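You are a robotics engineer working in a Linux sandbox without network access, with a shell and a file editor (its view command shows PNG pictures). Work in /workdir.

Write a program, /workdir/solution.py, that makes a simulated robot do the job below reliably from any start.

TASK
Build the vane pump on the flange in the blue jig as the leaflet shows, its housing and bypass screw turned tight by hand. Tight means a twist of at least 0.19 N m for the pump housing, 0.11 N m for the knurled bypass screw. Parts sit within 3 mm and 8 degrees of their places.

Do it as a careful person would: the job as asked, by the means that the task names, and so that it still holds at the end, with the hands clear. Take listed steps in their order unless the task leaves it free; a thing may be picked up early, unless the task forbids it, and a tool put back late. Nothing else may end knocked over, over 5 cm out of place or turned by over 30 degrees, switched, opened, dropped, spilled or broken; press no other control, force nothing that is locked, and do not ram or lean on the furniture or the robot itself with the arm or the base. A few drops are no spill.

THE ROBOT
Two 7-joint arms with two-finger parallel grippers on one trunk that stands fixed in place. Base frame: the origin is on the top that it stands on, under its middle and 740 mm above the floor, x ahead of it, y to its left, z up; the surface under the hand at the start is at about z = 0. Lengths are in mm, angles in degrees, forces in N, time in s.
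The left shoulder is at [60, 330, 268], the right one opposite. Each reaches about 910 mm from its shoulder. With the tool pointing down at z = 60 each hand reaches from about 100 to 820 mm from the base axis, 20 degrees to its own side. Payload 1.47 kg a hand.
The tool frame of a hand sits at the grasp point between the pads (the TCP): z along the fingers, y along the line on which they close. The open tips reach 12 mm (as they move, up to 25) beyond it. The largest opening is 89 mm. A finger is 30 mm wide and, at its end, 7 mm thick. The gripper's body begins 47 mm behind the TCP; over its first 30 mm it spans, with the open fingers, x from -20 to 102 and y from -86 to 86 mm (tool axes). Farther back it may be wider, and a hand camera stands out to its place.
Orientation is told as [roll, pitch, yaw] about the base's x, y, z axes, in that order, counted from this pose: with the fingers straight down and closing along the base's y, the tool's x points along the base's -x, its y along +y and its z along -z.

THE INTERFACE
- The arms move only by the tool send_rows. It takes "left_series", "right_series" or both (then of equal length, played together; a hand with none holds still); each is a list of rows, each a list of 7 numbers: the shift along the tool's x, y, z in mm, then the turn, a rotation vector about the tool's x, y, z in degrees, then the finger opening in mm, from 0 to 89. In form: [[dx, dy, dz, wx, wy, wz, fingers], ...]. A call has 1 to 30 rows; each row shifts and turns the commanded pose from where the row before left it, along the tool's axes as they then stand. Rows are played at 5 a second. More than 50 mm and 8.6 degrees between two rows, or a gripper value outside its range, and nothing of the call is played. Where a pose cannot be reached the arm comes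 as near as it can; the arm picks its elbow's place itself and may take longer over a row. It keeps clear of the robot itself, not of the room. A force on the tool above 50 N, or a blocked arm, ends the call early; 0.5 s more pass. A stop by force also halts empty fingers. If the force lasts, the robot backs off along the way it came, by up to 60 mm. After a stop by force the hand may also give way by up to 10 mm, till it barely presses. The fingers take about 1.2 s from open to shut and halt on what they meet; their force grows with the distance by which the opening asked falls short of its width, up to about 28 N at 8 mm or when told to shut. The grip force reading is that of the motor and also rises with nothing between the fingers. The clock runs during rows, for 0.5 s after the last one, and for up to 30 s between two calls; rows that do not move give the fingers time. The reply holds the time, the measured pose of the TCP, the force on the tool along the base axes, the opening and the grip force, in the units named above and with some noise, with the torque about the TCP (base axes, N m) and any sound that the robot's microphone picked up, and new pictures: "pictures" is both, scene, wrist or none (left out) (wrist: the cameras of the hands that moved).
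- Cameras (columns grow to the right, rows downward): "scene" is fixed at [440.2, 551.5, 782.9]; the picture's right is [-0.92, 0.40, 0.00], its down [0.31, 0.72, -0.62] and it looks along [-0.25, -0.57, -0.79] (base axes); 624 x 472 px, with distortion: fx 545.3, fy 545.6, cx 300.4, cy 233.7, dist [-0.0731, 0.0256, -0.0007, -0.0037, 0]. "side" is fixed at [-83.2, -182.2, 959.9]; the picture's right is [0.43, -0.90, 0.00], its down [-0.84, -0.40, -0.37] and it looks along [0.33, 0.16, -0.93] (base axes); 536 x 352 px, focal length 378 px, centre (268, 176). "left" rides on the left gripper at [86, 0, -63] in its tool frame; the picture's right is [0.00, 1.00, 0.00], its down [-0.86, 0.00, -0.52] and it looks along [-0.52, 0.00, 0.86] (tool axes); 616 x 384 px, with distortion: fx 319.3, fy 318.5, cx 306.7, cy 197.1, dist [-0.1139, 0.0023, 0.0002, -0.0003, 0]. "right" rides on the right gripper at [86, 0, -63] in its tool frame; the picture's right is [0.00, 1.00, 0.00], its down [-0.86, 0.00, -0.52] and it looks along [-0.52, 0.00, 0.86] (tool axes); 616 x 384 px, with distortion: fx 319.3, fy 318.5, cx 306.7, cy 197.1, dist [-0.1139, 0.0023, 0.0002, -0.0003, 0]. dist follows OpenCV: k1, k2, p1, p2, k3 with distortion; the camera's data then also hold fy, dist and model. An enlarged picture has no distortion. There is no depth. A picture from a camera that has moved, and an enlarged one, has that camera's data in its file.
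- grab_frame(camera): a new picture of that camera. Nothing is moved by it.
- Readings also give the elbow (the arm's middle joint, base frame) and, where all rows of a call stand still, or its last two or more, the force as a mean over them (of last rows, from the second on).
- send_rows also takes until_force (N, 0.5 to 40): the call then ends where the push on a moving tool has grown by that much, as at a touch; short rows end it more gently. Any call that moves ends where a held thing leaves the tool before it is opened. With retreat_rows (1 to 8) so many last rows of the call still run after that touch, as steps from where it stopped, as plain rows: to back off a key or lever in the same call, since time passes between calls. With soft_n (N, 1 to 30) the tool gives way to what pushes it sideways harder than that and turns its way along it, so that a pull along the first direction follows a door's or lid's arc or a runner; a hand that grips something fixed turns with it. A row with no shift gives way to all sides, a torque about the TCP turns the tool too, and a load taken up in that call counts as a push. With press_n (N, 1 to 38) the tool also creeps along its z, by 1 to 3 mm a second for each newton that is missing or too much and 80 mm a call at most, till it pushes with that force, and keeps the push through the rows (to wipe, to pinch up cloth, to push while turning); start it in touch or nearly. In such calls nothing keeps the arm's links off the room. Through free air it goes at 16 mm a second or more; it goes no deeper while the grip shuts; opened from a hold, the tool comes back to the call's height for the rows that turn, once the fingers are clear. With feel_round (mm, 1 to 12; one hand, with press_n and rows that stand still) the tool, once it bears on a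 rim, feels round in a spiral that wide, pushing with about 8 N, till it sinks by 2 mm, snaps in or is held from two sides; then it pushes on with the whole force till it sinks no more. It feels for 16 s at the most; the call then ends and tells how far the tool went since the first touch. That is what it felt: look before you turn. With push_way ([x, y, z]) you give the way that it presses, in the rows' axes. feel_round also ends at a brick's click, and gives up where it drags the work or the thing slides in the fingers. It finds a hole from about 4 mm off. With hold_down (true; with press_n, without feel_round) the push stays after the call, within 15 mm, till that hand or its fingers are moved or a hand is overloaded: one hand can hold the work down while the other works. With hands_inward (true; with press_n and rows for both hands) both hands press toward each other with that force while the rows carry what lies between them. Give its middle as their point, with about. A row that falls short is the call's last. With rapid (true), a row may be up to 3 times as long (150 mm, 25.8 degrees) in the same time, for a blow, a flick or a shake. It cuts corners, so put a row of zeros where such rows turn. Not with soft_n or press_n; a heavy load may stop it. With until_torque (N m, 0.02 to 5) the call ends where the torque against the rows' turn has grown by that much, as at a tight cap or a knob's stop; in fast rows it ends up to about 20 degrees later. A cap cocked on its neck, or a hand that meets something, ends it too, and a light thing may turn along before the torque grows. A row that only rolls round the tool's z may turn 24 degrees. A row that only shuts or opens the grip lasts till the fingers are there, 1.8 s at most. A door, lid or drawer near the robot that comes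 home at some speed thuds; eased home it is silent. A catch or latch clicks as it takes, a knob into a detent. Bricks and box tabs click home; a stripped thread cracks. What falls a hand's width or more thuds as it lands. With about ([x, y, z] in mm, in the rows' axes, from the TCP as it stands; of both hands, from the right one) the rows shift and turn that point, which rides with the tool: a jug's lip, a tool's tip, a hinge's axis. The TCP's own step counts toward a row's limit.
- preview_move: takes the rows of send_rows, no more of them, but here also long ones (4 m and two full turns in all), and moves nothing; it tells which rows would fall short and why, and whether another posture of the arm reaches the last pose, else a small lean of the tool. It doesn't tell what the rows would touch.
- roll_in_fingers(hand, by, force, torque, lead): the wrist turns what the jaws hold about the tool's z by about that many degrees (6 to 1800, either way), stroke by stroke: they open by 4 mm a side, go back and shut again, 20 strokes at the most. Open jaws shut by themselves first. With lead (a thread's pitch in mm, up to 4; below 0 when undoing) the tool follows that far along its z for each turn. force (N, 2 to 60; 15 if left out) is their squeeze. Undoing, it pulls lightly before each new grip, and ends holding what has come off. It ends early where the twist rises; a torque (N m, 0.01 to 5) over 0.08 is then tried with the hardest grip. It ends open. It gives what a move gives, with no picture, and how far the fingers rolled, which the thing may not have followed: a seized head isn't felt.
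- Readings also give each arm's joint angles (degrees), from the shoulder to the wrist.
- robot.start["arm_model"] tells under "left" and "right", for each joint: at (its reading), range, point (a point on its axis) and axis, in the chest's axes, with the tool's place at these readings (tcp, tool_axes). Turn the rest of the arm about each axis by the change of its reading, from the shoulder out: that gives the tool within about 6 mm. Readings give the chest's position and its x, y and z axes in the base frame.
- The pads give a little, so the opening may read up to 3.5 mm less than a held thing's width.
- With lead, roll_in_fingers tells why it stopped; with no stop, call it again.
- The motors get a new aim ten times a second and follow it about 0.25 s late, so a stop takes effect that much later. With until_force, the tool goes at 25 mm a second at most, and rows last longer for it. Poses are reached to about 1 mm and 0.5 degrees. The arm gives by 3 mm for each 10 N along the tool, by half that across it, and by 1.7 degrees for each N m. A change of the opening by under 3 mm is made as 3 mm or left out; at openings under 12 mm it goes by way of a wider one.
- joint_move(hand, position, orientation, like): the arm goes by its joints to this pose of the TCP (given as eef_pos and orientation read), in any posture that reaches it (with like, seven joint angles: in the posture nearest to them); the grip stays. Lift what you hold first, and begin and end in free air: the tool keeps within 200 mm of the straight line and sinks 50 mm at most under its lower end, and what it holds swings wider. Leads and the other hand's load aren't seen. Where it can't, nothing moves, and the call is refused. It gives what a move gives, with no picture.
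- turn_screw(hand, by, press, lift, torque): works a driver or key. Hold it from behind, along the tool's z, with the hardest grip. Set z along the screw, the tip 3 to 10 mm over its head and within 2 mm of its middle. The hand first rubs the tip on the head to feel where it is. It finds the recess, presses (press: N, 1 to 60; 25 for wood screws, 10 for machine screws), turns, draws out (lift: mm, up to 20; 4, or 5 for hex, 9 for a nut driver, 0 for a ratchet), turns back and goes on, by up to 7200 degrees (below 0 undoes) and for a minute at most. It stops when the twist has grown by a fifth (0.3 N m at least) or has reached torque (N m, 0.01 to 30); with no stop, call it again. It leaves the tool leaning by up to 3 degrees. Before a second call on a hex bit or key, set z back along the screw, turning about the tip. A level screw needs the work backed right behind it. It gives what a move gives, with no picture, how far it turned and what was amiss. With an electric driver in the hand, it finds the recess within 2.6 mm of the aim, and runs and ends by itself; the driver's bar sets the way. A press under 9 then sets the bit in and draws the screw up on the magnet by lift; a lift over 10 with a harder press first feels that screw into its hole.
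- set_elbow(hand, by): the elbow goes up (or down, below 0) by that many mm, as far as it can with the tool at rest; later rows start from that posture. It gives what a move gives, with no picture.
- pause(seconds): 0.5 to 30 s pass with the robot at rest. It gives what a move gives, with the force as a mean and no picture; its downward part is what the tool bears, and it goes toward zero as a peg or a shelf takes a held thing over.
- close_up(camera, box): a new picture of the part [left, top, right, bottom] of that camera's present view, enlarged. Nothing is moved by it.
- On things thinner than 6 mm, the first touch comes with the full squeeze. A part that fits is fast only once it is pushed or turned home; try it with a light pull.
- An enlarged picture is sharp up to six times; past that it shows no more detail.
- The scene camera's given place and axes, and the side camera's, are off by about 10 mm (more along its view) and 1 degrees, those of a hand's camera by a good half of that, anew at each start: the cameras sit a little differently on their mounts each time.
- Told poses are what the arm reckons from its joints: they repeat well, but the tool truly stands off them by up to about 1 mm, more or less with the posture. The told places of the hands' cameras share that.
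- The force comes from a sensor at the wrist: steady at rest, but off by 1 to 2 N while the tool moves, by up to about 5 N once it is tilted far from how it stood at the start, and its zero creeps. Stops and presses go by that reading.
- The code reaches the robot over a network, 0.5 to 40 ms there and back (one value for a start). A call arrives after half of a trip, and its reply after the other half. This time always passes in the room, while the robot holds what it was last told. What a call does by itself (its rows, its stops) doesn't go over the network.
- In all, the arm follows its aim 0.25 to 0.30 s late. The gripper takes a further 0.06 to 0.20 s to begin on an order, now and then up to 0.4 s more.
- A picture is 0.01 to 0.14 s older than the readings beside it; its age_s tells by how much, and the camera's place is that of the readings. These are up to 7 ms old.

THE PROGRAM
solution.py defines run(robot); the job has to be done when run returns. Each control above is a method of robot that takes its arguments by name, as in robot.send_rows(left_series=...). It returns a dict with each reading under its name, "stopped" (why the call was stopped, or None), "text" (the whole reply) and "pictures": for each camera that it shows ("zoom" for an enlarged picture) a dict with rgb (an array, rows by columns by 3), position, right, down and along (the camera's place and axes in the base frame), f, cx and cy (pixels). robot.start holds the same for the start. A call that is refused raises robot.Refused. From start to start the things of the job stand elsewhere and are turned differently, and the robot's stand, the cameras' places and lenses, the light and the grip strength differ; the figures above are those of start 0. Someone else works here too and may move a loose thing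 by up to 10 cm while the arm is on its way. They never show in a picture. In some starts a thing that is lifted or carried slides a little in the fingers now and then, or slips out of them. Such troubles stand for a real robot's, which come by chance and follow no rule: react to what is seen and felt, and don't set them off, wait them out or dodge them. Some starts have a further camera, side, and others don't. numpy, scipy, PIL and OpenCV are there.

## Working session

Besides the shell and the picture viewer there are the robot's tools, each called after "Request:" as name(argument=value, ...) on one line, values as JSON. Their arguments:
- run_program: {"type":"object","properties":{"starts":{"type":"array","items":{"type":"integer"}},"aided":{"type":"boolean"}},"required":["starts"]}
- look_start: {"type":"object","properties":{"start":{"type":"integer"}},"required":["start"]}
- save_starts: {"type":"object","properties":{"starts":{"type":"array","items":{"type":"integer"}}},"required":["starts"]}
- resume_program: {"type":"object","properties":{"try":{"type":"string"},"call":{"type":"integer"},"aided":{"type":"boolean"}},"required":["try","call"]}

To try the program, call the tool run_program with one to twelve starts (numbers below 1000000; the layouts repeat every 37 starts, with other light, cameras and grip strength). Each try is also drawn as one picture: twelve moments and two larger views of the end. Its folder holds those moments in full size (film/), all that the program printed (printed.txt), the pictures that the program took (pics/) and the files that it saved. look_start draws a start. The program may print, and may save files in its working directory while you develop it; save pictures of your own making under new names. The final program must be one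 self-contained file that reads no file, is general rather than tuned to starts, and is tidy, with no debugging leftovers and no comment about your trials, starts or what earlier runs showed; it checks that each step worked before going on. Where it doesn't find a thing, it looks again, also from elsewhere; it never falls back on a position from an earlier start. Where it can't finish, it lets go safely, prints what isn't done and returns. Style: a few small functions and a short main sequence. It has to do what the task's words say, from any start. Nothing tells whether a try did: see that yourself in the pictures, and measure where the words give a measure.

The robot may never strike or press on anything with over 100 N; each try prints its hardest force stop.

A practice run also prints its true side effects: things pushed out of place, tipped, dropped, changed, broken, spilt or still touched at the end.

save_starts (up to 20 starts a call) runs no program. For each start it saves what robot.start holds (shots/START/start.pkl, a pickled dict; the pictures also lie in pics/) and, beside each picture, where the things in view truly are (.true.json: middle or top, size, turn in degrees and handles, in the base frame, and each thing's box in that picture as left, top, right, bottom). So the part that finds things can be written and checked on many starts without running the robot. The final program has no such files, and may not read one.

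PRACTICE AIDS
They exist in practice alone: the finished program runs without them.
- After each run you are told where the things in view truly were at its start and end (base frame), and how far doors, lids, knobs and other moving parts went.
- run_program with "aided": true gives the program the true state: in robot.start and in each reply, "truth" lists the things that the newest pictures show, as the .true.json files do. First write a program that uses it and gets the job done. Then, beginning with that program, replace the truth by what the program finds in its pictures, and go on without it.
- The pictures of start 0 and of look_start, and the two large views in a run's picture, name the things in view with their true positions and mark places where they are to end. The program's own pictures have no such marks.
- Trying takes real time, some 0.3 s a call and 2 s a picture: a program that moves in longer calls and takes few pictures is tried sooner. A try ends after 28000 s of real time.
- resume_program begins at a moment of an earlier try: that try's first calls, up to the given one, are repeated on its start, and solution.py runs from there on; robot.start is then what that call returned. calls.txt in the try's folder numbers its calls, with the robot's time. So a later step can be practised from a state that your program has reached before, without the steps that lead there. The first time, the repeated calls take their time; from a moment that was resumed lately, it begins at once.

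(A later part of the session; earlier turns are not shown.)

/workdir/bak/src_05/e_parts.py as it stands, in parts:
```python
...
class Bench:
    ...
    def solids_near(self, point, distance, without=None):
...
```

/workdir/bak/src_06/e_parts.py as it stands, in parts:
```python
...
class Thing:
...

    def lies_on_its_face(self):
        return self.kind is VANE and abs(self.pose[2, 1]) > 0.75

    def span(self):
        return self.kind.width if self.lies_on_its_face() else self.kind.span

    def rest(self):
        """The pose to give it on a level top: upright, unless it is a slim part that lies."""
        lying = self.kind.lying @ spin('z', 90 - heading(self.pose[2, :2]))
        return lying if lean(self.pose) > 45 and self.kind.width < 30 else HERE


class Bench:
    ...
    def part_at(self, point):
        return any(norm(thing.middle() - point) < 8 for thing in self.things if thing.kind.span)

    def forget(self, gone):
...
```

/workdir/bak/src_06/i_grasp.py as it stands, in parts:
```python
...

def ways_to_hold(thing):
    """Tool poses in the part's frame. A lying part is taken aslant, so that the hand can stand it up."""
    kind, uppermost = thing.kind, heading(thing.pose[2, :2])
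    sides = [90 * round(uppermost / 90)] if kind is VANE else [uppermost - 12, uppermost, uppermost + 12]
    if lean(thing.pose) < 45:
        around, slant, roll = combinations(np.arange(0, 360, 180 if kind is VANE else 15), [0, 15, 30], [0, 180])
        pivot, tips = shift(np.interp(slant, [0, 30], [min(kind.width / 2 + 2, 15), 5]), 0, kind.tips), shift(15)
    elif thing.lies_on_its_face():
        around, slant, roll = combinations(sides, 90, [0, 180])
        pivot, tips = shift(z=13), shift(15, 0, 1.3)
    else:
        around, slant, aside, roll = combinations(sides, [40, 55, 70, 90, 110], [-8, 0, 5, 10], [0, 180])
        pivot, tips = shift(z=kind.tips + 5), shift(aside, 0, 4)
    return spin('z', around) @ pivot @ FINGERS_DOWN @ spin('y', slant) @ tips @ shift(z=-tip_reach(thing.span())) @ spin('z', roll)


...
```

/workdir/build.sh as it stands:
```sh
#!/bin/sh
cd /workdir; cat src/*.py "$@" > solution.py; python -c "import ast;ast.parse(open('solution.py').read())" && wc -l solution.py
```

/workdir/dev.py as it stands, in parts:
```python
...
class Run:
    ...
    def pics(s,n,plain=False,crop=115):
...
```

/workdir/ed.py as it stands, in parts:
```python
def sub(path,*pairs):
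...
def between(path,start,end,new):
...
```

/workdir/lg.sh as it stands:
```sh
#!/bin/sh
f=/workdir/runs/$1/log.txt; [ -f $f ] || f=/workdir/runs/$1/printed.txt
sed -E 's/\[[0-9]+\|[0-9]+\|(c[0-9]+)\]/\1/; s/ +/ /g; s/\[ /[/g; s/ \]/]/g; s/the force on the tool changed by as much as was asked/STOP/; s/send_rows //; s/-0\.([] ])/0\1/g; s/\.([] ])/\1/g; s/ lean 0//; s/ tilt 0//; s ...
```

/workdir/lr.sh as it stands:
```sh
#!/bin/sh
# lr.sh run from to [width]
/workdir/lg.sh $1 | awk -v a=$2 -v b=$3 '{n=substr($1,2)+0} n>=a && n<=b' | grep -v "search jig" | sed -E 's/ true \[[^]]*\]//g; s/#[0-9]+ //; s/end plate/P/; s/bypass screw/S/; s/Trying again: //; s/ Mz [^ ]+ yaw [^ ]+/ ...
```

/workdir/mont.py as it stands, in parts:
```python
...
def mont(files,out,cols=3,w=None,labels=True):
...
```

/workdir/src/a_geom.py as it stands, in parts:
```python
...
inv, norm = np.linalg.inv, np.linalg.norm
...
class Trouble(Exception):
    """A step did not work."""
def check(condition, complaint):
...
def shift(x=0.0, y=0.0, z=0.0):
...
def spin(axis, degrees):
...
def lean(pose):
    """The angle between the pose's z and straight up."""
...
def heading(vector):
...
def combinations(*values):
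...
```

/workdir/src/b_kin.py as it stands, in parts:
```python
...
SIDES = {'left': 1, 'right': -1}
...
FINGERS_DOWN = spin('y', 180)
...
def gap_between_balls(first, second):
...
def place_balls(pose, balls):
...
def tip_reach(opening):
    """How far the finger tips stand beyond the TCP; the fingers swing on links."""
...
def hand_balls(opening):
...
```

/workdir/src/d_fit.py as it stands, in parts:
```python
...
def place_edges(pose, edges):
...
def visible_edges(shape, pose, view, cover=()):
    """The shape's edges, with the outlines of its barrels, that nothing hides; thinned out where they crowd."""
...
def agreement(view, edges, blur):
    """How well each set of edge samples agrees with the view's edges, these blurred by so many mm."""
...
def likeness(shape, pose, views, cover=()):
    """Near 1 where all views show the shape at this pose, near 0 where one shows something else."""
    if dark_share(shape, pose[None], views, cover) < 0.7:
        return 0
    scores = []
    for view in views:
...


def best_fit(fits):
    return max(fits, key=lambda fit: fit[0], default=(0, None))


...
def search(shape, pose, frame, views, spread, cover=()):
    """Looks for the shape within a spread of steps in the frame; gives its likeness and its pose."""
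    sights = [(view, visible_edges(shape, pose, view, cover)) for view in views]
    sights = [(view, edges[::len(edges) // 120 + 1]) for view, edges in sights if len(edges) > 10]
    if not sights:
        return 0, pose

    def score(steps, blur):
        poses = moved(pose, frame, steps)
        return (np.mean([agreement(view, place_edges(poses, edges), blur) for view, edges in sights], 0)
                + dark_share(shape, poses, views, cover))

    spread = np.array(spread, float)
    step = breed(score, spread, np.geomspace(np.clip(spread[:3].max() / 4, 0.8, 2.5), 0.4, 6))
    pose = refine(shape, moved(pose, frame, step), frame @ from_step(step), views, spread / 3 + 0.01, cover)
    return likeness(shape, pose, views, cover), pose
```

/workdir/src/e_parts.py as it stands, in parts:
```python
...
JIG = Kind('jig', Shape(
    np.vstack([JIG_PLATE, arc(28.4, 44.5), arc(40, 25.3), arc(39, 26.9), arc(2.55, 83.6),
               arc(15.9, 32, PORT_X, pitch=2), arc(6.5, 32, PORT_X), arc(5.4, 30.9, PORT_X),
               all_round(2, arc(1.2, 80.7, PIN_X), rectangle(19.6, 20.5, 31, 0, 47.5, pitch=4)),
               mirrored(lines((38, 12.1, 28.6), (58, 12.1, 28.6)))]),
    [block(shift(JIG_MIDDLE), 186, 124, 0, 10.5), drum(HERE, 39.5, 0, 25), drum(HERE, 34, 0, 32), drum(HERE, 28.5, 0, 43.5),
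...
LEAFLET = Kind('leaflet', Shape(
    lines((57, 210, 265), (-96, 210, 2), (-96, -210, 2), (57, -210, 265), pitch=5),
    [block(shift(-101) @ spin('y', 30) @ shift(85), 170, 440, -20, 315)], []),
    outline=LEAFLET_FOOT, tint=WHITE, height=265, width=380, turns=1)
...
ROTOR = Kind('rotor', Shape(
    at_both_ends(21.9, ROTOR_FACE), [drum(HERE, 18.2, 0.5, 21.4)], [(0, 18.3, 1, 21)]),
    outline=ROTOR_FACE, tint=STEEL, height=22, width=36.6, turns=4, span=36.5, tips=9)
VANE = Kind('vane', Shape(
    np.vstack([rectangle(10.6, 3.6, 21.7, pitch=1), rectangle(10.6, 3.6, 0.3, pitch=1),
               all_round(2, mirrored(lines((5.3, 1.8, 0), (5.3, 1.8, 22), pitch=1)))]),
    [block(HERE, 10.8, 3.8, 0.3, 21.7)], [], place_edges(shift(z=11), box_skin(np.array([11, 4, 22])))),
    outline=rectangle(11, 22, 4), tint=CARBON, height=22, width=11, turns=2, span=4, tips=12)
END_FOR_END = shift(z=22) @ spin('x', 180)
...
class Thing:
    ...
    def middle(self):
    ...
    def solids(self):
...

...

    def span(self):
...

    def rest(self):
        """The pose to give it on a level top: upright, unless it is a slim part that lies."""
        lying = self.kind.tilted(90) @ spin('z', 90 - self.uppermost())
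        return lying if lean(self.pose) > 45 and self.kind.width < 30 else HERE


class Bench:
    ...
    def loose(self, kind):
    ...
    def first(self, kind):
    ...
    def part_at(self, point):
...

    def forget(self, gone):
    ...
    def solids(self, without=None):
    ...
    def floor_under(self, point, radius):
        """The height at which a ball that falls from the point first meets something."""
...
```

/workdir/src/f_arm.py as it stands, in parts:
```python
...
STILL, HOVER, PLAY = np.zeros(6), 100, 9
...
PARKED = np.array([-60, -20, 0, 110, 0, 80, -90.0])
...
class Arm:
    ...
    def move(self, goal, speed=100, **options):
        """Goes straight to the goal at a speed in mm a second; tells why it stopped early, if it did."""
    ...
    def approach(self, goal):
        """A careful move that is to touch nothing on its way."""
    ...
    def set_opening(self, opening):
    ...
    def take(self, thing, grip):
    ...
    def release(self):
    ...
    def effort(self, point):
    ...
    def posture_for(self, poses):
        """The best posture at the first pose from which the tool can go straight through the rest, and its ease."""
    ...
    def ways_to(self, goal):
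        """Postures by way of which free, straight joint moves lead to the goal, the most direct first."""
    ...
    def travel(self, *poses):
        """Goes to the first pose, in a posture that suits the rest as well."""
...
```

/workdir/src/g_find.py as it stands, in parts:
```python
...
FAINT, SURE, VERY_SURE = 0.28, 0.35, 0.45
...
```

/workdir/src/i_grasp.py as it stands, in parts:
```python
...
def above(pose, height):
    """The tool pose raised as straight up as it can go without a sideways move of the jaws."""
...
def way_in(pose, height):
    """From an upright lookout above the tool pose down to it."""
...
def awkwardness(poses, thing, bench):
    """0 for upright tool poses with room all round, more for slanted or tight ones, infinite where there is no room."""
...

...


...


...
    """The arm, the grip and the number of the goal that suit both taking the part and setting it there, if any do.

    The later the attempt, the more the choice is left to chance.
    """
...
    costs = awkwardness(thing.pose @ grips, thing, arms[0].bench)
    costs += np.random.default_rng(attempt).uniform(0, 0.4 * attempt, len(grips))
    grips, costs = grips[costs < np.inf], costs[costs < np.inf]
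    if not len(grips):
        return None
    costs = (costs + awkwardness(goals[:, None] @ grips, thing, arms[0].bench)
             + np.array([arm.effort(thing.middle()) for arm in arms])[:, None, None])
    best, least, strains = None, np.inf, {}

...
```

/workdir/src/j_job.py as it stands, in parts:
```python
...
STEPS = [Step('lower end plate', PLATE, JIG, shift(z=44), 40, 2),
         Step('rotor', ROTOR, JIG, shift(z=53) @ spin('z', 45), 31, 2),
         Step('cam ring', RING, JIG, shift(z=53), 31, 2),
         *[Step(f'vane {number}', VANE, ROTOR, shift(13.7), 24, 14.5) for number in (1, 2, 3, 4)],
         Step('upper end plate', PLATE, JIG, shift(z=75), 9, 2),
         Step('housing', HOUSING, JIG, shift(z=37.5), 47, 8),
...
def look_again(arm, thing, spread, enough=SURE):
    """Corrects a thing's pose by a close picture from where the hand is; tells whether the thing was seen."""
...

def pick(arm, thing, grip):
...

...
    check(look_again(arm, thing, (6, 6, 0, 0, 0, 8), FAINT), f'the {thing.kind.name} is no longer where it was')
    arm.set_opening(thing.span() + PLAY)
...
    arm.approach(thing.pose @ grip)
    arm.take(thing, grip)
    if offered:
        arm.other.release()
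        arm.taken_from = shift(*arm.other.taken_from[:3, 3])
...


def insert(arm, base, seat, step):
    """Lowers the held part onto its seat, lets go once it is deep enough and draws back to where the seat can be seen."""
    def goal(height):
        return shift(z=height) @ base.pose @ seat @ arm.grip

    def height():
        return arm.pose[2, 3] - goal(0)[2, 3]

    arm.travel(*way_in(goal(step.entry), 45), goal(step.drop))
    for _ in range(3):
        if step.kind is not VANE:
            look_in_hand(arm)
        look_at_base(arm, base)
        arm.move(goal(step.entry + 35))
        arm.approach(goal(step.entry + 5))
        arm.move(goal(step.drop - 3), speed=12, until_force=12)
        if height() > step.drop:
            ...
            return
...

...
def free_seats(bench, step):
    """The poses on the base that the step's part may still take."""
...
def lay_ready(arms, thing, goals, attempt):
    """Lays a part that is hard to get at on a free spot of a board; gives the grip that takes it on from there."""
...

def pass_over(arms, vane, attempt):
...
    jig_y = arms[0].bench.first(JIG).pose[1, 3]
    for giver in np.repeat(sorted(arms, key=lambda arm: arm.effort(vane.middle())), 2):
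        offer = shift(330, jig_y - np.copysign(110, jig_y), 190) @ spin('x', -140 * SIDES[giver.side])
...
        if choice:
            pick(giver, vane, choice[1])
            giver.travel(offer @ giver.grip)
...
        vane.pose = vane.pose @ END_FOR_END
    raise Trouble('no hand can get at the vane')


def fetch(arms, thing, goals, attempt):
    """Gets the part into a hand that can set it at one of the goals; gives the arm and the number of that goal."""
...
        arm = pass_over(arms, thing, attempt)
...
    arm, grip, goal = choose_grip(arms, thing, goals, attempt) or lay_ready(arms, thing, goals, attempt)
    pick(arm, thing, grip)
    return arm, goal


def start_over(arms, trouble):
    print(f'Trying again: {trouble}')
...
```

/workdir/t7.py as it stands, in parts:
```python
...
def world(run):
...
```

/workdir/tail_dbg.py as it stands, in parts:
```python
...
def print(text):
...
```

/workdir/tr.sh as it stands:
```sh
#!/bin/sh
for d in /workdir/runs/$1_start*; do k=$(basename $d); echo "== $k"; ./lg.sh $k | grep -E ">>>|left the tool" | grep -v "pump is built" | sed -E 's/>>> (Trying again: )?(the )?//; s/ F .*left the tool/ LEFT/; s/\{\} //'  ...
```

View /workdir/pics/m44.png

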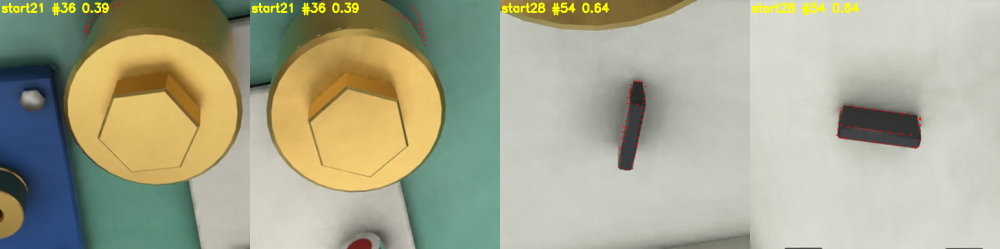

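```bash
cd /workdir && python - <<'E'
from ed import *
between('d_fit.py',"    sights = [(view, visible_edges(shape, pose, view, cover)) for view in views]\n    return min(","def best_fit(",'''    scores = []
    for view in views:
        edges, uncovered = visible_edges(shape, pose, view, cover), len(visible_edges(shape, pose, view))
        if len(edges) > 15:
            weight = len(edges) / (max(len(edges), 0.4 * uncovered) + 5)
            scores.append(weight * agreement(view, place_edges(pose[None], edges), 0.1)[0])
    return min(scores, default=0)


''')
sub('e_parts.py',("        return any(norm(thing.middle() - point) < 8 for thing in self.things if thing.kind.span)\n","        return any(solids_near(thing.solids(), point, 1) for thing in self.things if thing.kind.span)\n"),
('''    def lies_on_its_face(self):
        return self.kind is VANE and abs(self.pose[2, 1]) > 0.75

    def span(self):
        return self.kind.width if self.lies_on_its_face() else self.kind.span
''','''    def uppermost(self):
        """The angle about its own z of the side that is turned up."""
        angle = heading(self.pose[2, :2])
        return 90 * round(angle / 90) if self.kind is VANE else angle

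    def span(self):
        on_its_face = self.kind is VANE and lean(self.pose) >= 45 and abs(self.uppermost()) == 90
        return self.kind.width if on_its_face else self.kind.span
'''),("spin('z', 90 - heading(self.pose[2, :2]))","spin('z', 90 - self.uppermost())"))
between('i_grasp.py',"def ways_to_hold(","    costs = awkwardness(thing.pose @ grips",'''def upright_grips(kind, slants=(0, 15, 30)):
    """Tool poses in the part's frame, slanted about the fingers' lowest corner."""
    around, slant, roll = combinations(np.arange(0, 360, 180 if kind is VANE else 15), slants, [0, 180])
    corner = spin('z', around) @ shift(np.interp(slant, [0, 30], [min(kind.width / 2 + 2, 15), 5]), 0, kind.tips)
    return corner @ FINGERS_DOWN @ spin('y', slant) @ shift(15, 0, -tip_reach(kind.span)) @ spin('z', roll)


def lying_grips(thing, slants=(40, 55, 70, 90, 110), asides=(-8, 0, 5, 10)):
    """Tool poses in the part's frame, at a slant to its axis and with the part aside from the fingers' middle."""
    turn, slant, aside, roll = combinations([0] if thing.kind is VANE else [-12, 0, 12], slants, asides, [0, 180])
    pivot = spin('z', thing.uppermost() + turn) @ shift(z=thing.kind.tips + 5)
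    depth = 4 if thing.span() == thing.kind.span else 1.3
    return pivot @ FINGERS_DOWN @ spin('y', slant) @ shift(aside, 0, depth - tip_reach(thing.span())) @ spin('z', roll)


def choose_grip(arms, thing, goals, attempt, grips=None):
    """The arm, the grip and the number of the goal that suit both taking the part and setting it there, if any do.

    The later the attempt, the more the choice is left to chance.
    """
    if grips is None:
        grips = upright_grips(thing.kind) if lean(thing.pose) < 45 else lying_grips(thing)
''')
between('j_job.py',"def pick(","def insert(",'''def pick(arm, thing, grip):
    """Takes a part from above, or endwise out of the other hand."""
    def away(pose, distance):
        return pose @ shift(z=-distance) if offered else above(pose, distance)

    offered = arm.other.held is thing
    arm.travel(away(thing.pose @ grip, HOVER), thing.pose @ grip)
    check(look_again(arm, thing, (6, 6, 0, 0, 0, 8), FAINT), f'the {thing.kind.name} is no longer where it was')
    arm.set_opening(thing.span() + PLAY)
    arm.approach(away(thing.pose @ grip, 50))
    arm.approach(thing.pose @ grip)
    arm.take(thing, grip)
    if offered:
        arm.other.release()
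        arm.taken_from = shift(*arm.other.taken_from[:3, 3])
    arm.move(away(arm.aim, HOVER))


''')
between('j_job.py',"def pass_over(","def start_over(",'''def pass_over(arms, vane, attempt):
    """One hand takes a lying vane by an end and offers it; gives the other hand, which then has it."""
    jig_y = arms[0].bench.first(JIG).pose[1, 3]
    for giver in np.repeat(sorted(arms, key=lambda arm: arm.effort(vane.middle())), 2):
        offer = shift(330, jig_y - np.copysign(110, jig_y), 190) @ spin('x', -140 * SIDES[giver.side])
        offer = offer @ spin('z', heading(offer[2, :2]) - vane.uppermost())
        choice = choose_grip([giver], vane, offer[None], attempt, lying_grips(vane, [75, 90], 11))
        if choice:
            pick(giver, vane, choice[1])
            giver.travel(offer @ giver.grip)
            vane.pose, giver.grip = offer @ END_FOR_END, END_FOR_END @ giver.grip
            taker = giver.other
            taker.set_opening(VANE.span + PLAY)
            pick(taker, vane, max(upright_grips(VANE, 0), key=lambda grip: taker.posture_for([vane.pose @ grip])[1]))
            return taker
        vane.pose = vane.pose @ END_FOR_END
    raise Trouble('no hand can get at the vane')


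def fetch(arms, thing, goals, attempt):
    """Gets the part into a hand that can set it at one of the goals; gives the arm and the number of that goal."""
    if thing.kind is VANE and lean(thing.pose) > 60:
        arm = pass_over(arms, thing, attempt)
        ease = [arm.posture_for(way_in(goal @ arm.grip, 70))[1] for goal in goals]
        return arm, np.argmin(awkwardness(goals @ arm.grip, thing, arm.bench) - 4 * np.array(ease))
    arm, grip, goal = choose_grip(arms, thing, goals, attempt) or lay_ready(arms, thing, goals, attempt)
    pick(arm, thing, grip)
    return arm, goal


''')
E
cat > t14.py <<'E'
from t7 import *
import dev
rng=np.random.default_rng(0)
def pk(arm,thing,grip):
    off=arm.other.held is thing;P=thing.pose@grip;j,e=arm.posture_for([P@shift(z=-100) if off else above(P,100),P])
    way=j is not None and next(arm.ways_to(j),None);s=f'{arm.side[0]} e{e:.1f} w{len(way) if way else "X"}'
    if off: s+=f' gap{gap_between_balls(place_balls(P,hand_balls(13)),place_balls(thing.pose@arm.other.grip,hand_balls(arm.other.width))):.0f}'
    out.append(s);arm.joints=j if j is not None else arm.joints;arm.held,arm.grip=thing,grip;arm.width=thing.span();thing.hands+=1
    if off: arm.other.held=None
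def trv(arm,P):
    j,e=arm.posture_for([P]);out.append(f'offer e{e:.1f}');arm.joints=j
dev.pick=pk;Arm.travel=trv;Arm.set_opening=lambda s,o:setattr(s,'width',o)
for run in range(0,37,2):
    b,arms=world(run);out=[]
    if not b.loose(LEAFLET): continue
    for a in arms: a.joints=PARKED.copy()
    for st in STEPS[:3]:
        t=b.loose(st.kind)[0];t.pose=b.first(JIG).pose@st.seat;t.fitted=True
    v=b.loose(VANE)[0];roll=rng.choice([0,90])
    while 1:
        p=(v.pose[:3,3]+b.first(JIG).pose[:3,3])/2+rng.normal(size=3)*60;z=b.floor_under(p,20)
        if z<12 and z==b.floor_under(p,1): break
    v.pose=shift(*p[:2],z+(5.5 if roll else 2))@spin('z',rng.uniform(0,360))@spin('x',90)@spin('z',roll)@shift(z=-11)
    try:
        goals=shift(z=14.5)@b.first(ROTOR).pose@free_seats(b,STEPS[3])[:2];a,g=fetch(arms,v,goals,0);out.append(f'{awkwardness(goals@a.grip,v,b)[g]:.1f}')
    except Trouble as e: out.append(str(e))
    print(run,roll,p[:2].round(),*out,sep='|')
E
python t14.py
```

```text
0|90|[212. -39.]|r e0.9 w1|offer e1.0|l e0.8 w1 gap4|1.2
2|90|[256. -33.]|r e0.9 w1|offer e1.0|l e0.8 w1 gap4|1.2Traceback (most recent call last):
  File "/workdir/t14.py", line 19, in <module>
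    v=b.loose(VANE)[0];roll=rng.choice([0,90])
      ~~~~~~~~~~~~~^^^
IndexError: list index out of range
```

```bash
cd /workdir && sed -i 's/if not b.loose(LEAFLET): continue/if not all(b.loose(k) for k in (LEAFLET,VANE,PLATE,ROTOR,RING)): continue/' t14.py; python t14.py | tail -n +3
```

```text
6|90|[330. -73.]|no hand can get at the vane
8|0|[207. -85.]|r e0.9 w1|offer e1.0|l e1.0 w1 gap4|1.2
12|90|[173. -21.]|r e0.8 w1|offer e1.0|l e0.8 w1 gap4|1.2
14|90|[392.  82.]|l e1.0 w1|offer e1.0|r e0.8 w1 gap4|1.2
16|0|[201. 104.]|l e1.0 w1|offer e1.0|r e1.0 w1 gap4|1.2
18|0|[ 268. -452.]|r e0.9 w1|offer e1.0|l e0.8 w1 gap4|1.2
20|0|[164. 104.]|l e1.0 w1|offer e1.0|r e1.0 w1 gap4|1.2
22|0|[279.   9.]|l e1.0 w1|offer e1.0|r e1.0 w1 gap4|1.2
24|90|[186. -52.]|r e1.0 w1|offer e1.0|l e0.8 w1 gap4|1.2
26|90|[ 283. -166.]|r e1.0 w1|offer e1.0|l e0.8 w1 gap4|1.2
28|0|[230. -33.]|r e1.0 w1|offer e1.0|l e1.0 w1 gap4|1.2
30|0|[ 228. -105.]|r e1.0 w1|offer e1.0|l e1.0 w1 gap4|1.2
32|0|[111. -71.]|r e0.8 w2|offer e0.9|l e1.0 w1 gap4|1.2
34|0|[240.  41.]|l e1.0 w1|offer e1.0|r e1.0 w1 gap4|1.2
36|90|[ 287. -101.]|r e1.0 w1|offer e1.0|l e0.9 w1 gap4|1.2
```

```bash
cd /workdir; rm -rf bak/src_06; cp -r src bak/src_06; ./build.sh tail_dbg.py tail_drop.py; python -m pyflakes solution.py 2>/dev/null | head
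```

```text
1609 solution.py
```

Request:
run_program(starts=[2,13,16,21,27,28,29,33], aided=true)

```text
start 2: the program ran to its end; ended at 497 s after 252 calls; force stops 0; side effects: none; picture: runs/032_start2/film.png
truly, at the start (base frame, mm): carbon end plate middle [426.0, 534.0, 10.0], turned -76.0 degrees; slotted rotor middle [214.0, 236.0, 11.0], turned 179.0 degrees; cam ring middle [293.0, 543.0, 19.0], turned -109.0 degrees; carbon end plate middle [415.0, 383.0, 13.0], turned -11.0 degrees; pump housing middle [413.0, 11.0, 34.0], turned 119.0 degrees; knurled bypass screw middle [443.0, -67.0, 12.0], turned -103.0 degrees; leaflet middle [579.0, 166.0, 133.0], turned -91.0 degrees; kitting board middle [340.0, 446.0, 4.0], turned -102.0 degrees; kitting board middle [214.0, -66.0, 12.0], turned -121.0 degrees
truly, at the end (base frame, mm): carbon end plate middle [300.0, 180.0, 49.0], turned 89.0 degrees; slotted rotor middle [300.0, 180.0, 64.0], turned -136.0 degrees; cam ring middle [300.0, 180.0, 64.0], turned -90.0 degrees; carbon vane middle [195.0, 5.0, 17.0], turned -26.0 degrees; carbon vane middle [179.0, -22.0, 19.0], turned -31.0 degrees; carbon vane middle [158.0, -56.0, 19.0], turned -31.0 degrees; carbon vane middle [137.0, -90.0, 19.0], turned -31.0 degrees; carbon end plate middle [415.0, 383.0, 13.0], turned -11.0 degrees; pump housing middle [413.0, 11.0, 34.0], turned 119.0 degrees; knurled bypass screw middle [443.0, -67.0, 12.0], turned -103.0 degrees
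Stopped, as the vane 1 could not be fitted. Not done: vane 1, vane 2, vane 3, vane 4, upper end plate, housing, bypass screw.

start 13: the program ran to its end; ended at 708 s after 343 calls; force stops 0; side effects: none; picture: runs/032_start13/film.png
truly, at the start (base frame, mm): carbon end plate middle [373.0, 303.0, 13.0], turned -78.0 degrees; slotted rotor middle [419.0, -124.0, 11.0], turned 32.0 degrees; cam ring middle [268.0, 289.0, 19.0], turned 11.0 degrees; carbon vane middle [190.0, -172.0, 19.0], turned -6.0 degrees; carbon vane middle [186.0, -212.0, 19.0], turned -6.0 degrees; carbon vane middle [182.0, -251.0, 19.0], turned -6.0 degrees; carbon vane middle [177.0, -291.0, 19.0], turned -6.0 degrees; carbon end plate middle [97.0, -47.0, 5.0], turned -76.0 degrees; pump housing middle [356.0, -236.0, 39.0], turned 51.0 degrees; knurled bypass screw middle [221.0, -418.0, 12.0], turned 151.0 degrees; kitting board middle [237.0, -237.0, 12.0], turned -96.0 degrees; leaflet middle [604.0, -75.0, 133.0], turned -86.0 degrees; kitting board middle [312.0, 224.0, 4.0], turned -76.0 degrees
truly, at the end (base frame, mm): carbon end plate middle [300.0, -20.0, 49.0], turned 90.0 degrees; slotted rotor middle [300.0, -20.0, 64.0], turned 45.0 degrees; cam ring middle [300.0, -21.0, 64.0], turned -89.0 degrees; carbon vane middle [494.0, 23.0, 2.0], turned -16.0 degrees; carbon vane middle [182.0, -252.0, 19.0], turned -6.0 degrees; carbon vane middle [178.0, -292.0, 19.0], turned -6.0 degrees; carbon end plate middle [97.0, -47.0, 5.0], turned -76.0 degrees; pump housing middle [356.0, -236.0, 39.0], turned 51.0 degrees; knurled bypass screw middle [221.0, -418.0, 12.0], turned 151.0 degrees
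Stopped, as the vane 2 could not be fitted. Not done: vane 2, vane 3, vane 4, upper end plate, housing, bypass screw.

start 16: the program ran to its end; ended at 1690 s after 866 calls; force stops 0; side effects: none; picture: runs/032_start16/film.png
truly, at the start (base frame, mm): carbon end plate middle [326.0, 370.0, 11.0], turned -167.0 degrees; slotted rotor middle [260.0, 467.0, 11.0], turned 75.0 degrees; cam ring middle [163.0, 67.0, 11.0], turned -37.0 degrees; carbon vane middle [245.0, -72.0, 19.0], turned 2.0 degrees; carbon vane middle [246.0, -112.0, 19.0], turned 2.0 degrees; carbon vane middle [248.0, -152.0, 19.0], turned 2.0 degrees; carbon vane middle [249.0, -192.0, 19.0], turned 2.0 degrees; carbon end plate middle [410.0, 192.0, 5.0], turned 9.0 degrees; pump housing middle [421.0, -84.0, 39.0], turned -92.0 degrees; knurled bypass screw middle [163.0, -267.0, 12.0], turned -167.0 degrees; kitting board middle [300.0, -131.0, 12.0], turned -88.0 degrees; leaflet middle [613.0, 65.0, 133.0], turned -89.0 degrees; kitting board middle [248.0, 266.0, 4.0], turned -88.0 degrees; brass elbow middle [591.0, -426.0, 12.0], turned -83.0 degrees; brass elbow middle [591.0, -475.0, 12.0], turned 178.0 degrees; parts bin middle [640.0, -450.0, 30.0], turned -90.0 degrees
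truly, at the end (base frame, mm): carbon end plate middle [326.0, 370.0, 11.0], turned -167.0 degrees; slotted rotor middle [300.0, 80.0, 64.0], turned -135.0 degrees; cam ring middle [300.0, 80.0, 64.0], turned 90.0 degrees; carbon vane middle [310.0, 90.0, 64.0], turned 45.0 degrees; carbon vane middle [502.0, 28.0, 2.0], turned -173.0 degrees; carbon vane middle [290.0, 70.0, 64.0], turned -135.0 degrees; carbon vane middle [290.0, 90.0, 64.0], turned 134.0 degrees; carbon end plate middle [300.0, 80.0, 49.0], turned -90.0 degrees; pump housing middle [421.0, -85.0, 39.0], turned -92.0 degrees; knurled bypass screw middle [163.0, -267.0, 12.0], turned -167.0 degrees
Stopped, as the vane 4 could not be fitted. Not done: vane 4, upper end plate, housing, bypass screw.

start 21: the program ran to its end; ended at 1345 s after 624 calls; force stops 0; side effects: none; picture: runs/032_start21/film.png
truly, at the start (base frame, mm): carbon end plate middle [21.0, 213.0, 5.0], turned 74.0 degrees; slotted rotor middle [154.0, 241.0, 11.0], turned 121.0 degrees; cam ring middle [144.0, 46.0, 11.0], turned -7.0 degrees; carbon vane middle [230.0, -131.0, 19.0], turned 6.0 degrees; carbon vane middle [234.0, -171.0, 19.0], turned 6.0 degrees; carbon vane middle [239.0, -210.0, 19.0], turned 6.0 degrees; carbon vane middle [243.0, -250.0, 19.0], turned 6.0 degrees; carbon end plate middle [396.0, 337.0, 13.0], turned 124.0 degrees; pump housing middle [365.0, -74.0, 39.0], turned -23.0 degrees; knurled bypass screw middle [361.0, -193.0, 20.0], turned -160.0 degrees; leaflet middle [606.0, 152.0, 133.0], turned -100.0 degrees; kitting board middle [289.0, -185.0, 12.0], turned -84.0 degrees; kitting board middle [337.0, 324.0, 4.0], turned -110.0 degrees; brass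 elbow middle [591.0, -426.0, 12.0], turned -83.0 degrees
truly, at the end (base frame, mm): carbon end plate middle [300.0, 79.0, 80.0], turned 90.0 degrees; slotted rotor middle [300.0, 80.0, 64.0], turned -135.0 degrees; cam ring middle [300.0, 80.0, 64.0], turned -91.0 degrees; carbon vane middle [290.0, 69.0, 64.0], turned -135.0 degrees; carbon vane middle [310.0, 89.0, 64.0], turned 44.0 degrees; carbon vane middle [310.0, 71.0, 64.0], turned -45.0 degrees; carbon vane middle [291.0, 89.0, 64.0], turned 135.0 degrees; carbon end plate middle [300.0, 80.0, 49.0], turned 90.0 degrees; pump housing middle [300.0, 80.0, 68.0], turned 25.0 degrees; knurled bypass screw middle [300.0, 8.0, 33.0], turned 133.0 degrees
The pump is built.

start 27: the program ran to its end; ended at 1197 s after 577 calls; force stops 0; side effects: none; picture: runs/032_start27/film.png
truly, at the start (base frame, mm): carbon end plate middle [147.0, 508.0, 5.0], turned 37.0 degrees; slotted rotor middle [-19.0, 222.0, 11.0], turned 105.0 degrees; cam ring middle [136.0, 192.0, 11.0], turned 27.0 degrees; carbon vane middle [180.0, -81.0, 19.0], turned 5.0 degrees; carbon vane middle [183.0, -121.0, 19.0], turned 5.0 degrees; carbon vane middle [187.0, -161.0, 19.0], turned 5.0 degrees; carbon vane middle [190.0, -200.0, 19.0], turned 5.0 degrees; carbon end plate middle [378.0, 101.0, 5.0], turned -68.0 degrees; pump housing middle [361.0, -84.0, 39.0], turned -109.0 degrees; knurled bypass screw middle [369.0, -181.0, 12.0], turned -9.0 degrees; leaflet middle [562.0, 42.0, 133.0], turned -81.0 degrees; kitting board middle [240.0, 350.0, 4.0], turned -90.0 degrees
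truly, at the end (base frame, mm): carbon end plate middle [250.0, 130.0, 49.0], turned -90.0 degrees; slotted rotor middle [250.0, 130.0, 64.0], turned 45.0 degrees; cam ring middle [250.0, 130.0, 64.0], turned 90.0 degrees; carbon vane middle [241.0, 120.0, 64.0], turned -135.0 degrees; carbon end plate middle [250.0, 130.0, 80.0], turned -90.0 degrees; pump housing middle [250.0, 130.0, 68.0], turned -28.0 degrees; knurled bypass screw middle [250.0, 58.0, 33.0], turned 30.0 degrees
The pump is built.

start 28: the program ran to its end; ended at 543 s after 293 calls; force stops 0; side effects: none; picture: runs/032_start28/film.png
truly, at the start (base frame, mm): carbon end plate middle [233.0, 222.0, 9.0], turned 94.0 degrees; slotted rotor middle [401.0, 164.0, 11.0], turned 166.0 degrees; cam ring middle [146.0, 105.0, 11.0], turned 154.0 degrees; carbon vane middle [179.0, -139.0, 19.0], turned 9.0 degrees; carbon vane middle [185.0, -178.0, 19.0], turned 9.0 degrees; carbon vane middle [192.0, -218.0, 19.0], turned 9.0 degrees; carbon vane middle [198.0, -257.0, 19.0], turned 9.0 degrees; carbon end plate middle [68.0, 215.0, 5.0], turned 100.0 degrees; pump housing middle [331.0, -154.0, 42.0], turned -168.0 degrees; knurled bypass screw middle [418.0, -195.0, 12.0], turned -73.0 degrees; leaflet middle [594.0, 41.0, 133.0], turned -86.0 degrees; kitting board middle [241.0, -190.0, 12.0], turned -81.0 degrees; brass elbow middle [591.0, -426.0, 12.0], turned -83.0 degrees; brass elbow middle [591.0, -475.0, 12.0], turned 178.0 degrees
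truly, at the end (base frame, mm): carbon end plate middle [300.0, 80.0, 49.0], turned -90.0 degrees; slotted rotor middle [300.0, 80.0, 64.0], turned -137.0 degrees; cam ring middle [300.0, 80.0, 64.0], turned -90.0 degrees; carbon vane middle [311.0, 90.0, 64.0], turned -136.0 degrees; carbon vane middle [290.0, 71.0, 64.0], turned 44.0 degrees; carbon vane middle [309.0, 70.0, 64.0], turned -45.0 degrees; carbon vane middle [271.0, 33.0, 14.0], turned 40.0 degrees; carbon end plate middle [68.0, 215.0, 5.0], turned 100.0 degrees; pump housing middle [331.0, -154.0, 42.0], turned -168.0 degrees; knurled bypass screw middle [418.0, -195.0, 12.0], turned -73.0 degrees
Stopped, as the vane 4 could not be fitted. Not done: vane 4, upper end plate, housing, bypass screw.

start 29: the program ran to its end; ended at 495 s after 159 calls; force stops 0; side effects: none; picture: runs/032_start29/film.png
truly, at the start (base frame, mm): carbon end plate middle [404.0, -204.0, 5.0], turned 46.0 degrees; slotted rotor middle [409.0, 159.0, 11.0], turned -34.0 degrees; cam ring middle [259.0, 86.0, 19.0], turned -163.0 degrees; carbon vane middle [192.0, -317.0, 19.0], turned -6.0 degrees; carbon vane middle [187.0, -357.0, 19.0], turned -6.0 degrees; carbon vane middle [183.0, -397.0, 19.0], turned -6.0 degrees; carbon vane middle [179.0, -437.0, 19.0], turned -6.0 degrees; carbon end plate middle [127.0, -38.0, 5.0], turned 150.0 degrees; pump housing middle [324.0, -325.0, 42.0], turned 21.0 degrees; knurled bypass screw middle [367.0, -438.0, 12.0], turned -26.0 degrees; leaflet middle [607.0, -147.0, 133.0], turned -80.0 degrees; kitting board middle [194.0, 94.0, 4.0], turned -51.0 degrees; kitting board middle [238.0, -383.0, 12.0], turned -96.0 degrees
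truly, at the end (base frame, mm): carbon end plate middle [404.0, -204.0, 5.0], turned 46.0 degrees; slotted rotor middle [409.0, 159.0, 11.0], turned -34.0 degrees; cam ring middle [259.0, 86.0, 19.0], turned -163.0 degrees; carbon vane middle [192.0, -317.0, 19.0], turned -6.0 degrees; carbon vane middle [187.0, -357.0, 19.0], turned -6.0 degrees; carbon vane middle [183.0, -397.0, 19.0], turned -6.0 degrees; carbon vane middle [179.0, -437.0, 19.0], turned -6.0 degrees; carbon end plate middle [300.0, -120.0, 49.0], turned -90.0 degrees; pump housing middle [324.0, -325.0, 42.0], turned 21.0 degrees; knurled bypass screw middle [367.0, -438.0, 12.0], turned -26.0 degrees
Stopped, as the rotor could not be fitted. Not done: rotor, cam ring, vane 1, vane 2, vane 3, vane 4, upper end plate, housing, bypass screw.

start 33: the program ran to its end; ended at 1104 s after 533 calls; force stops 0; side effects: none; picture: runs/032_start33/film.png
truly, at the start (base frame, mm): carbon end plate middle [438.0, 22.0, 5.0], turned 166.0 degrees; slotted rotor middle [421.0, 251.0, 11.0], turned -129.0 degrees; cam ring middle [138.0, 199.0, 11.0], turned -153.0 degrees; carbon vane middle [222.0, -181.0, 19.0], turned 4.0 degrees; carbon vane middle [224.0, -221.0, 19.0], turned 4.0 degrees; carbon vane middle [227.0, -260.0, 19.0], turned 4.0 degrees; carbon vane middle [229.0, -300.0, 19.0], turned 4.0 degrees; carbon end plate middle [154.0, -64.0, 5.0], turned -31.0 degrees; pump housing middle [364.0, -197.0, 42.0], turned -66.0 degrees; knurled bypass screw middle [270.0, -311.0, 20.0], turned -149.0 degrees; leaflet middle [599.0, -55.0, 133.0], turned -91.0 degrees; kitting board middle [278.0, -237.0, 12.0], turned -86.0 degrees; kitting board middle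 [290.0, 200.0, 4.0], turned -90.0 degrees
truly, at the end (base frame, mm): carbon end plate middle [300.0, -20.0, 80.0], turned 89.0 degrees; slotted rotor middle [300.0, -21.0, 64.0], turned -45.0 degrees; cam ring middle [300.0, -21.0, 64.0], turned 90.0 degrees; carbon vane middle [309.0, -11.0, 64.0], turned -135.0 degrees; carbon vane middle [290.0, -11.0, 64.0], turned 135.0 degrees; carbon end plate middle [300.0, -20.0, 49.0], turned 90.0 degrees; pump housing middle [300.0, -20.0, 68.0], turned 153.0 degrees; knurled bypass screw middle [300.0, -92.0, 33.0], turned 159.0 degrees
The pump is built.
```

```bash
cd /workdir; sed -i 's/grep -v "pump is built"/grep -vE "pump is built|is not between"/' tr.sh; ./tr.sh 032 14
```

```text
== 032_start13
c125 DROP rotor [383 -30 149];c162 DROP cam ring [321 26 173];c229 DROP vane [378 -175 161];c250 [441 -90.7 28.5] LEFT ;c264 DROP vane [443 -29 228];c308 no hand can get at the vane;c313 no hand can get at the vane;c324 [476 6.7 27.5] LEFT ;c331 no hand can get at the vane;c339 Stopped, as the vane 2 could not be fitted Not done: vane 2, vane 3, vane 4, upper en;
== 032_start16
c83 DROP end plate [335 104 146];c124 DROP rotor [352 488 150];c195 DROP vane [283 95 160];c247 DROP vane [361 -21 267];c415 no vane is to be seen;c488 no vane is to be seen;c576 no vane is to be seen;c624 no vane is to be seen;c692 no vane is to be seen;c752 no vane is to be seen;c800 no vane is to be seen;c852 no vane is to be seen;c853 Stopped, as the vane 4 could not be fitted Not done: vane 4, upper end plate, housing;
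== 032_start2
c101 [216.8 234.5 136.9] LEFT ;c125 DROP rotor [307 163 155];c205 [193.3 16 139.5] LEFT ;c211 no hand can get at the vane;c216 no hand can get at the vane;c221 no hand can get at the vane;c226 no hand can get at the vane;c231 no hand can get at the vane;c236 no hand can get at the vane;c241 no hand can get at the vane;c246 Stopped, as the vane 1 could not be fitted Not done: vane 1, vane 2, vane 3, vane 4, ;
== 032_start21
c104 left hand was held up;c125 joint_move [332.6 169.6 162.5] LEFT ;c146 DROP end plate [336 101 148];c207 DROP cam ring [205 49 142];c242 [223.1 -131.7 123.4] LEFT ;c256 DROP vane [211 -128 145];c338 DROP vane [322 -152 331];c393 [252.2 -249.2 119.8] LEFT ;
== 032_start27
c142 DROP rotor [41 208 160];c308 DROP end plate [285 116 151];c421 DROP bypass screw [379 -70 162];
== 032_start28
c215 DROP vane [310 -166 285];c240 joint_move [321.9 -73.8 175.6] LEFT ;c255 no hand can get at the vane;c260 no hand can get at the vane;c265 no hand can get at the vane;c270 no hand can get at the vane;c275 no hand can get at the vane;c280 no hand can get at the vane;c285 Stopped, as the vane 4 could not be fitted Not done: vane 4, upper end plate, housing;
== 032_start29
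c100 no hand can get at the rotor;c108 no hand can get at the rotor;c115 no hand can get at the rotor;c122 no hand can get at the rotor;c129 no hand can get at the rotor;c136 no hand can get at the rotor;c143 no hand can get at the rotor;c150 no hand can get at the rotor;c157 Stopped, as the rotor could not be fitted Not done: rotor, cam ring, vane 1, vane 2, ;
== 032_start33
c87 DROP end plate [202 -56 151];c121 DROP rotor [423 230 148];c152 left hand was held up;c162 left hand was held up;c366 DROP bypass screw [308 -191 167];c401 bypass screw is not seen on its seat;
```

```bash
cd /workdir && ./lr.sh 032_start29 0 100 150 | grep -E "leaflet|bins|rotor" | head -8; cat > t18.py <<'E'
from dev import *
ims=[]
for run in ('032_start2','032_start13','032_start28'):
    R=Run(run);n=[n for n,l in enumerate(R.log) if l[0]=='recognise'][-1];ims+=R.pics(n)
mont(ims,'pics/m44.png',6,220)
E
python t18.py; ./lr.sh 032_start13 235 262 130 | grep -v scan;  ./lr.sh 032_start21 96 106 130;  ./lr.sh 032_start33 146 163 130
```

```text
c39 scan leaflet 8 0.64@609,-146 0.62@351,646 0.59@96,436 0.50@348,-671
c39 search leaflet 0.29 [-1 -1 0 0 0 0] [607 -147 132] err [0 -0 -0] yaw 90
c39 bins [(array([616.5, -656]), array([91.5, 87])), (array([562.5, -263]), array([49.5, 60])), (array([523.5, -57]), array([31.5, 61])), (array([618 
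c61 scan rotor 8 0.88@410,160 0.61@552,-353 0.59@488,36 0.56@328,-370
c66 recognise rotor 2 [409 160 26] 0.63 [409 161 10] err [0 2 -0] yaw -0
c100 GRIP rotor left slant 0 yaw -7
c100 GRIP rotor left slant 0 yaw 158
c100 GRIP rotor left slant 0 yaw 83
c236 recognise vane 2 [398 -173 0] 0.00 [409 -172 2] lean 27 err [-45 -77 0] yaw 40 tilt 90
c244 recognise vane 2 [456 -95 0] 0.54 [455 -95 2] lean 88 err [0 -0 0] tilt 90
c244 GRIP vane right slant 90 yaw -14
c246 search vane 0.63 [-0 -0 0 0 0 -0] [455 -95 2] lean 88 err [0 -0 0] tilt 90
c250  [441 -90 28] F [0 -0 1] w 0 the held thing left the tool 
c251 >>> the vane is not between the fingers
c256 recognise vane 2 [455 -94 0] 0.58 [453 -108 2] lean 89 err [1 -1 0] tilt 90
c256 GRIP vane right slant 90 yaw 166
c258 search vane 0.59 [-0 -0 0 0 0 1] [452 -108 2] lean 89 err [0 -1 0] yaw 1 tilt 90
c97 recognise S 2 [366 -207 8] 0.51 [361 -191 19] lean 90 err [0 1 -0] tilt 90
c97 GRIP P left slant 0 yaw -101
c101 search P 0.68 [0 -0 0 0 0 -0] [395 337 12] err [-0 0 -0]
c104 UF7 [396 337 35] F [0 0 0] w 65 STOP 
c104 >>> the left hand was held up
c146 search rotor 0.74 [0 -0 0 0 0 -0] [300 -20 64] err [0 0 0] yaw -1
c146 GRIP cam ring left slant 0 yaw -153
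c149 search cam ring 0.68 [-0 -0 0 0 0 -0] [137 199 10] err [-0 0 -0]
c152 >>> the left hand was held up
c157 recognise cam ring 2 [137 199 0] 0.70 [137 199 10] err [-0 0 -0] yaw 0
c157 GRIP cam ring left slant 0 yaw -168
c159 search cam ring 0.66 [-0 0 0 0 0 -0] [137 199 10] err [-0 0 -0]
c162 >>> the left hand was held up
```

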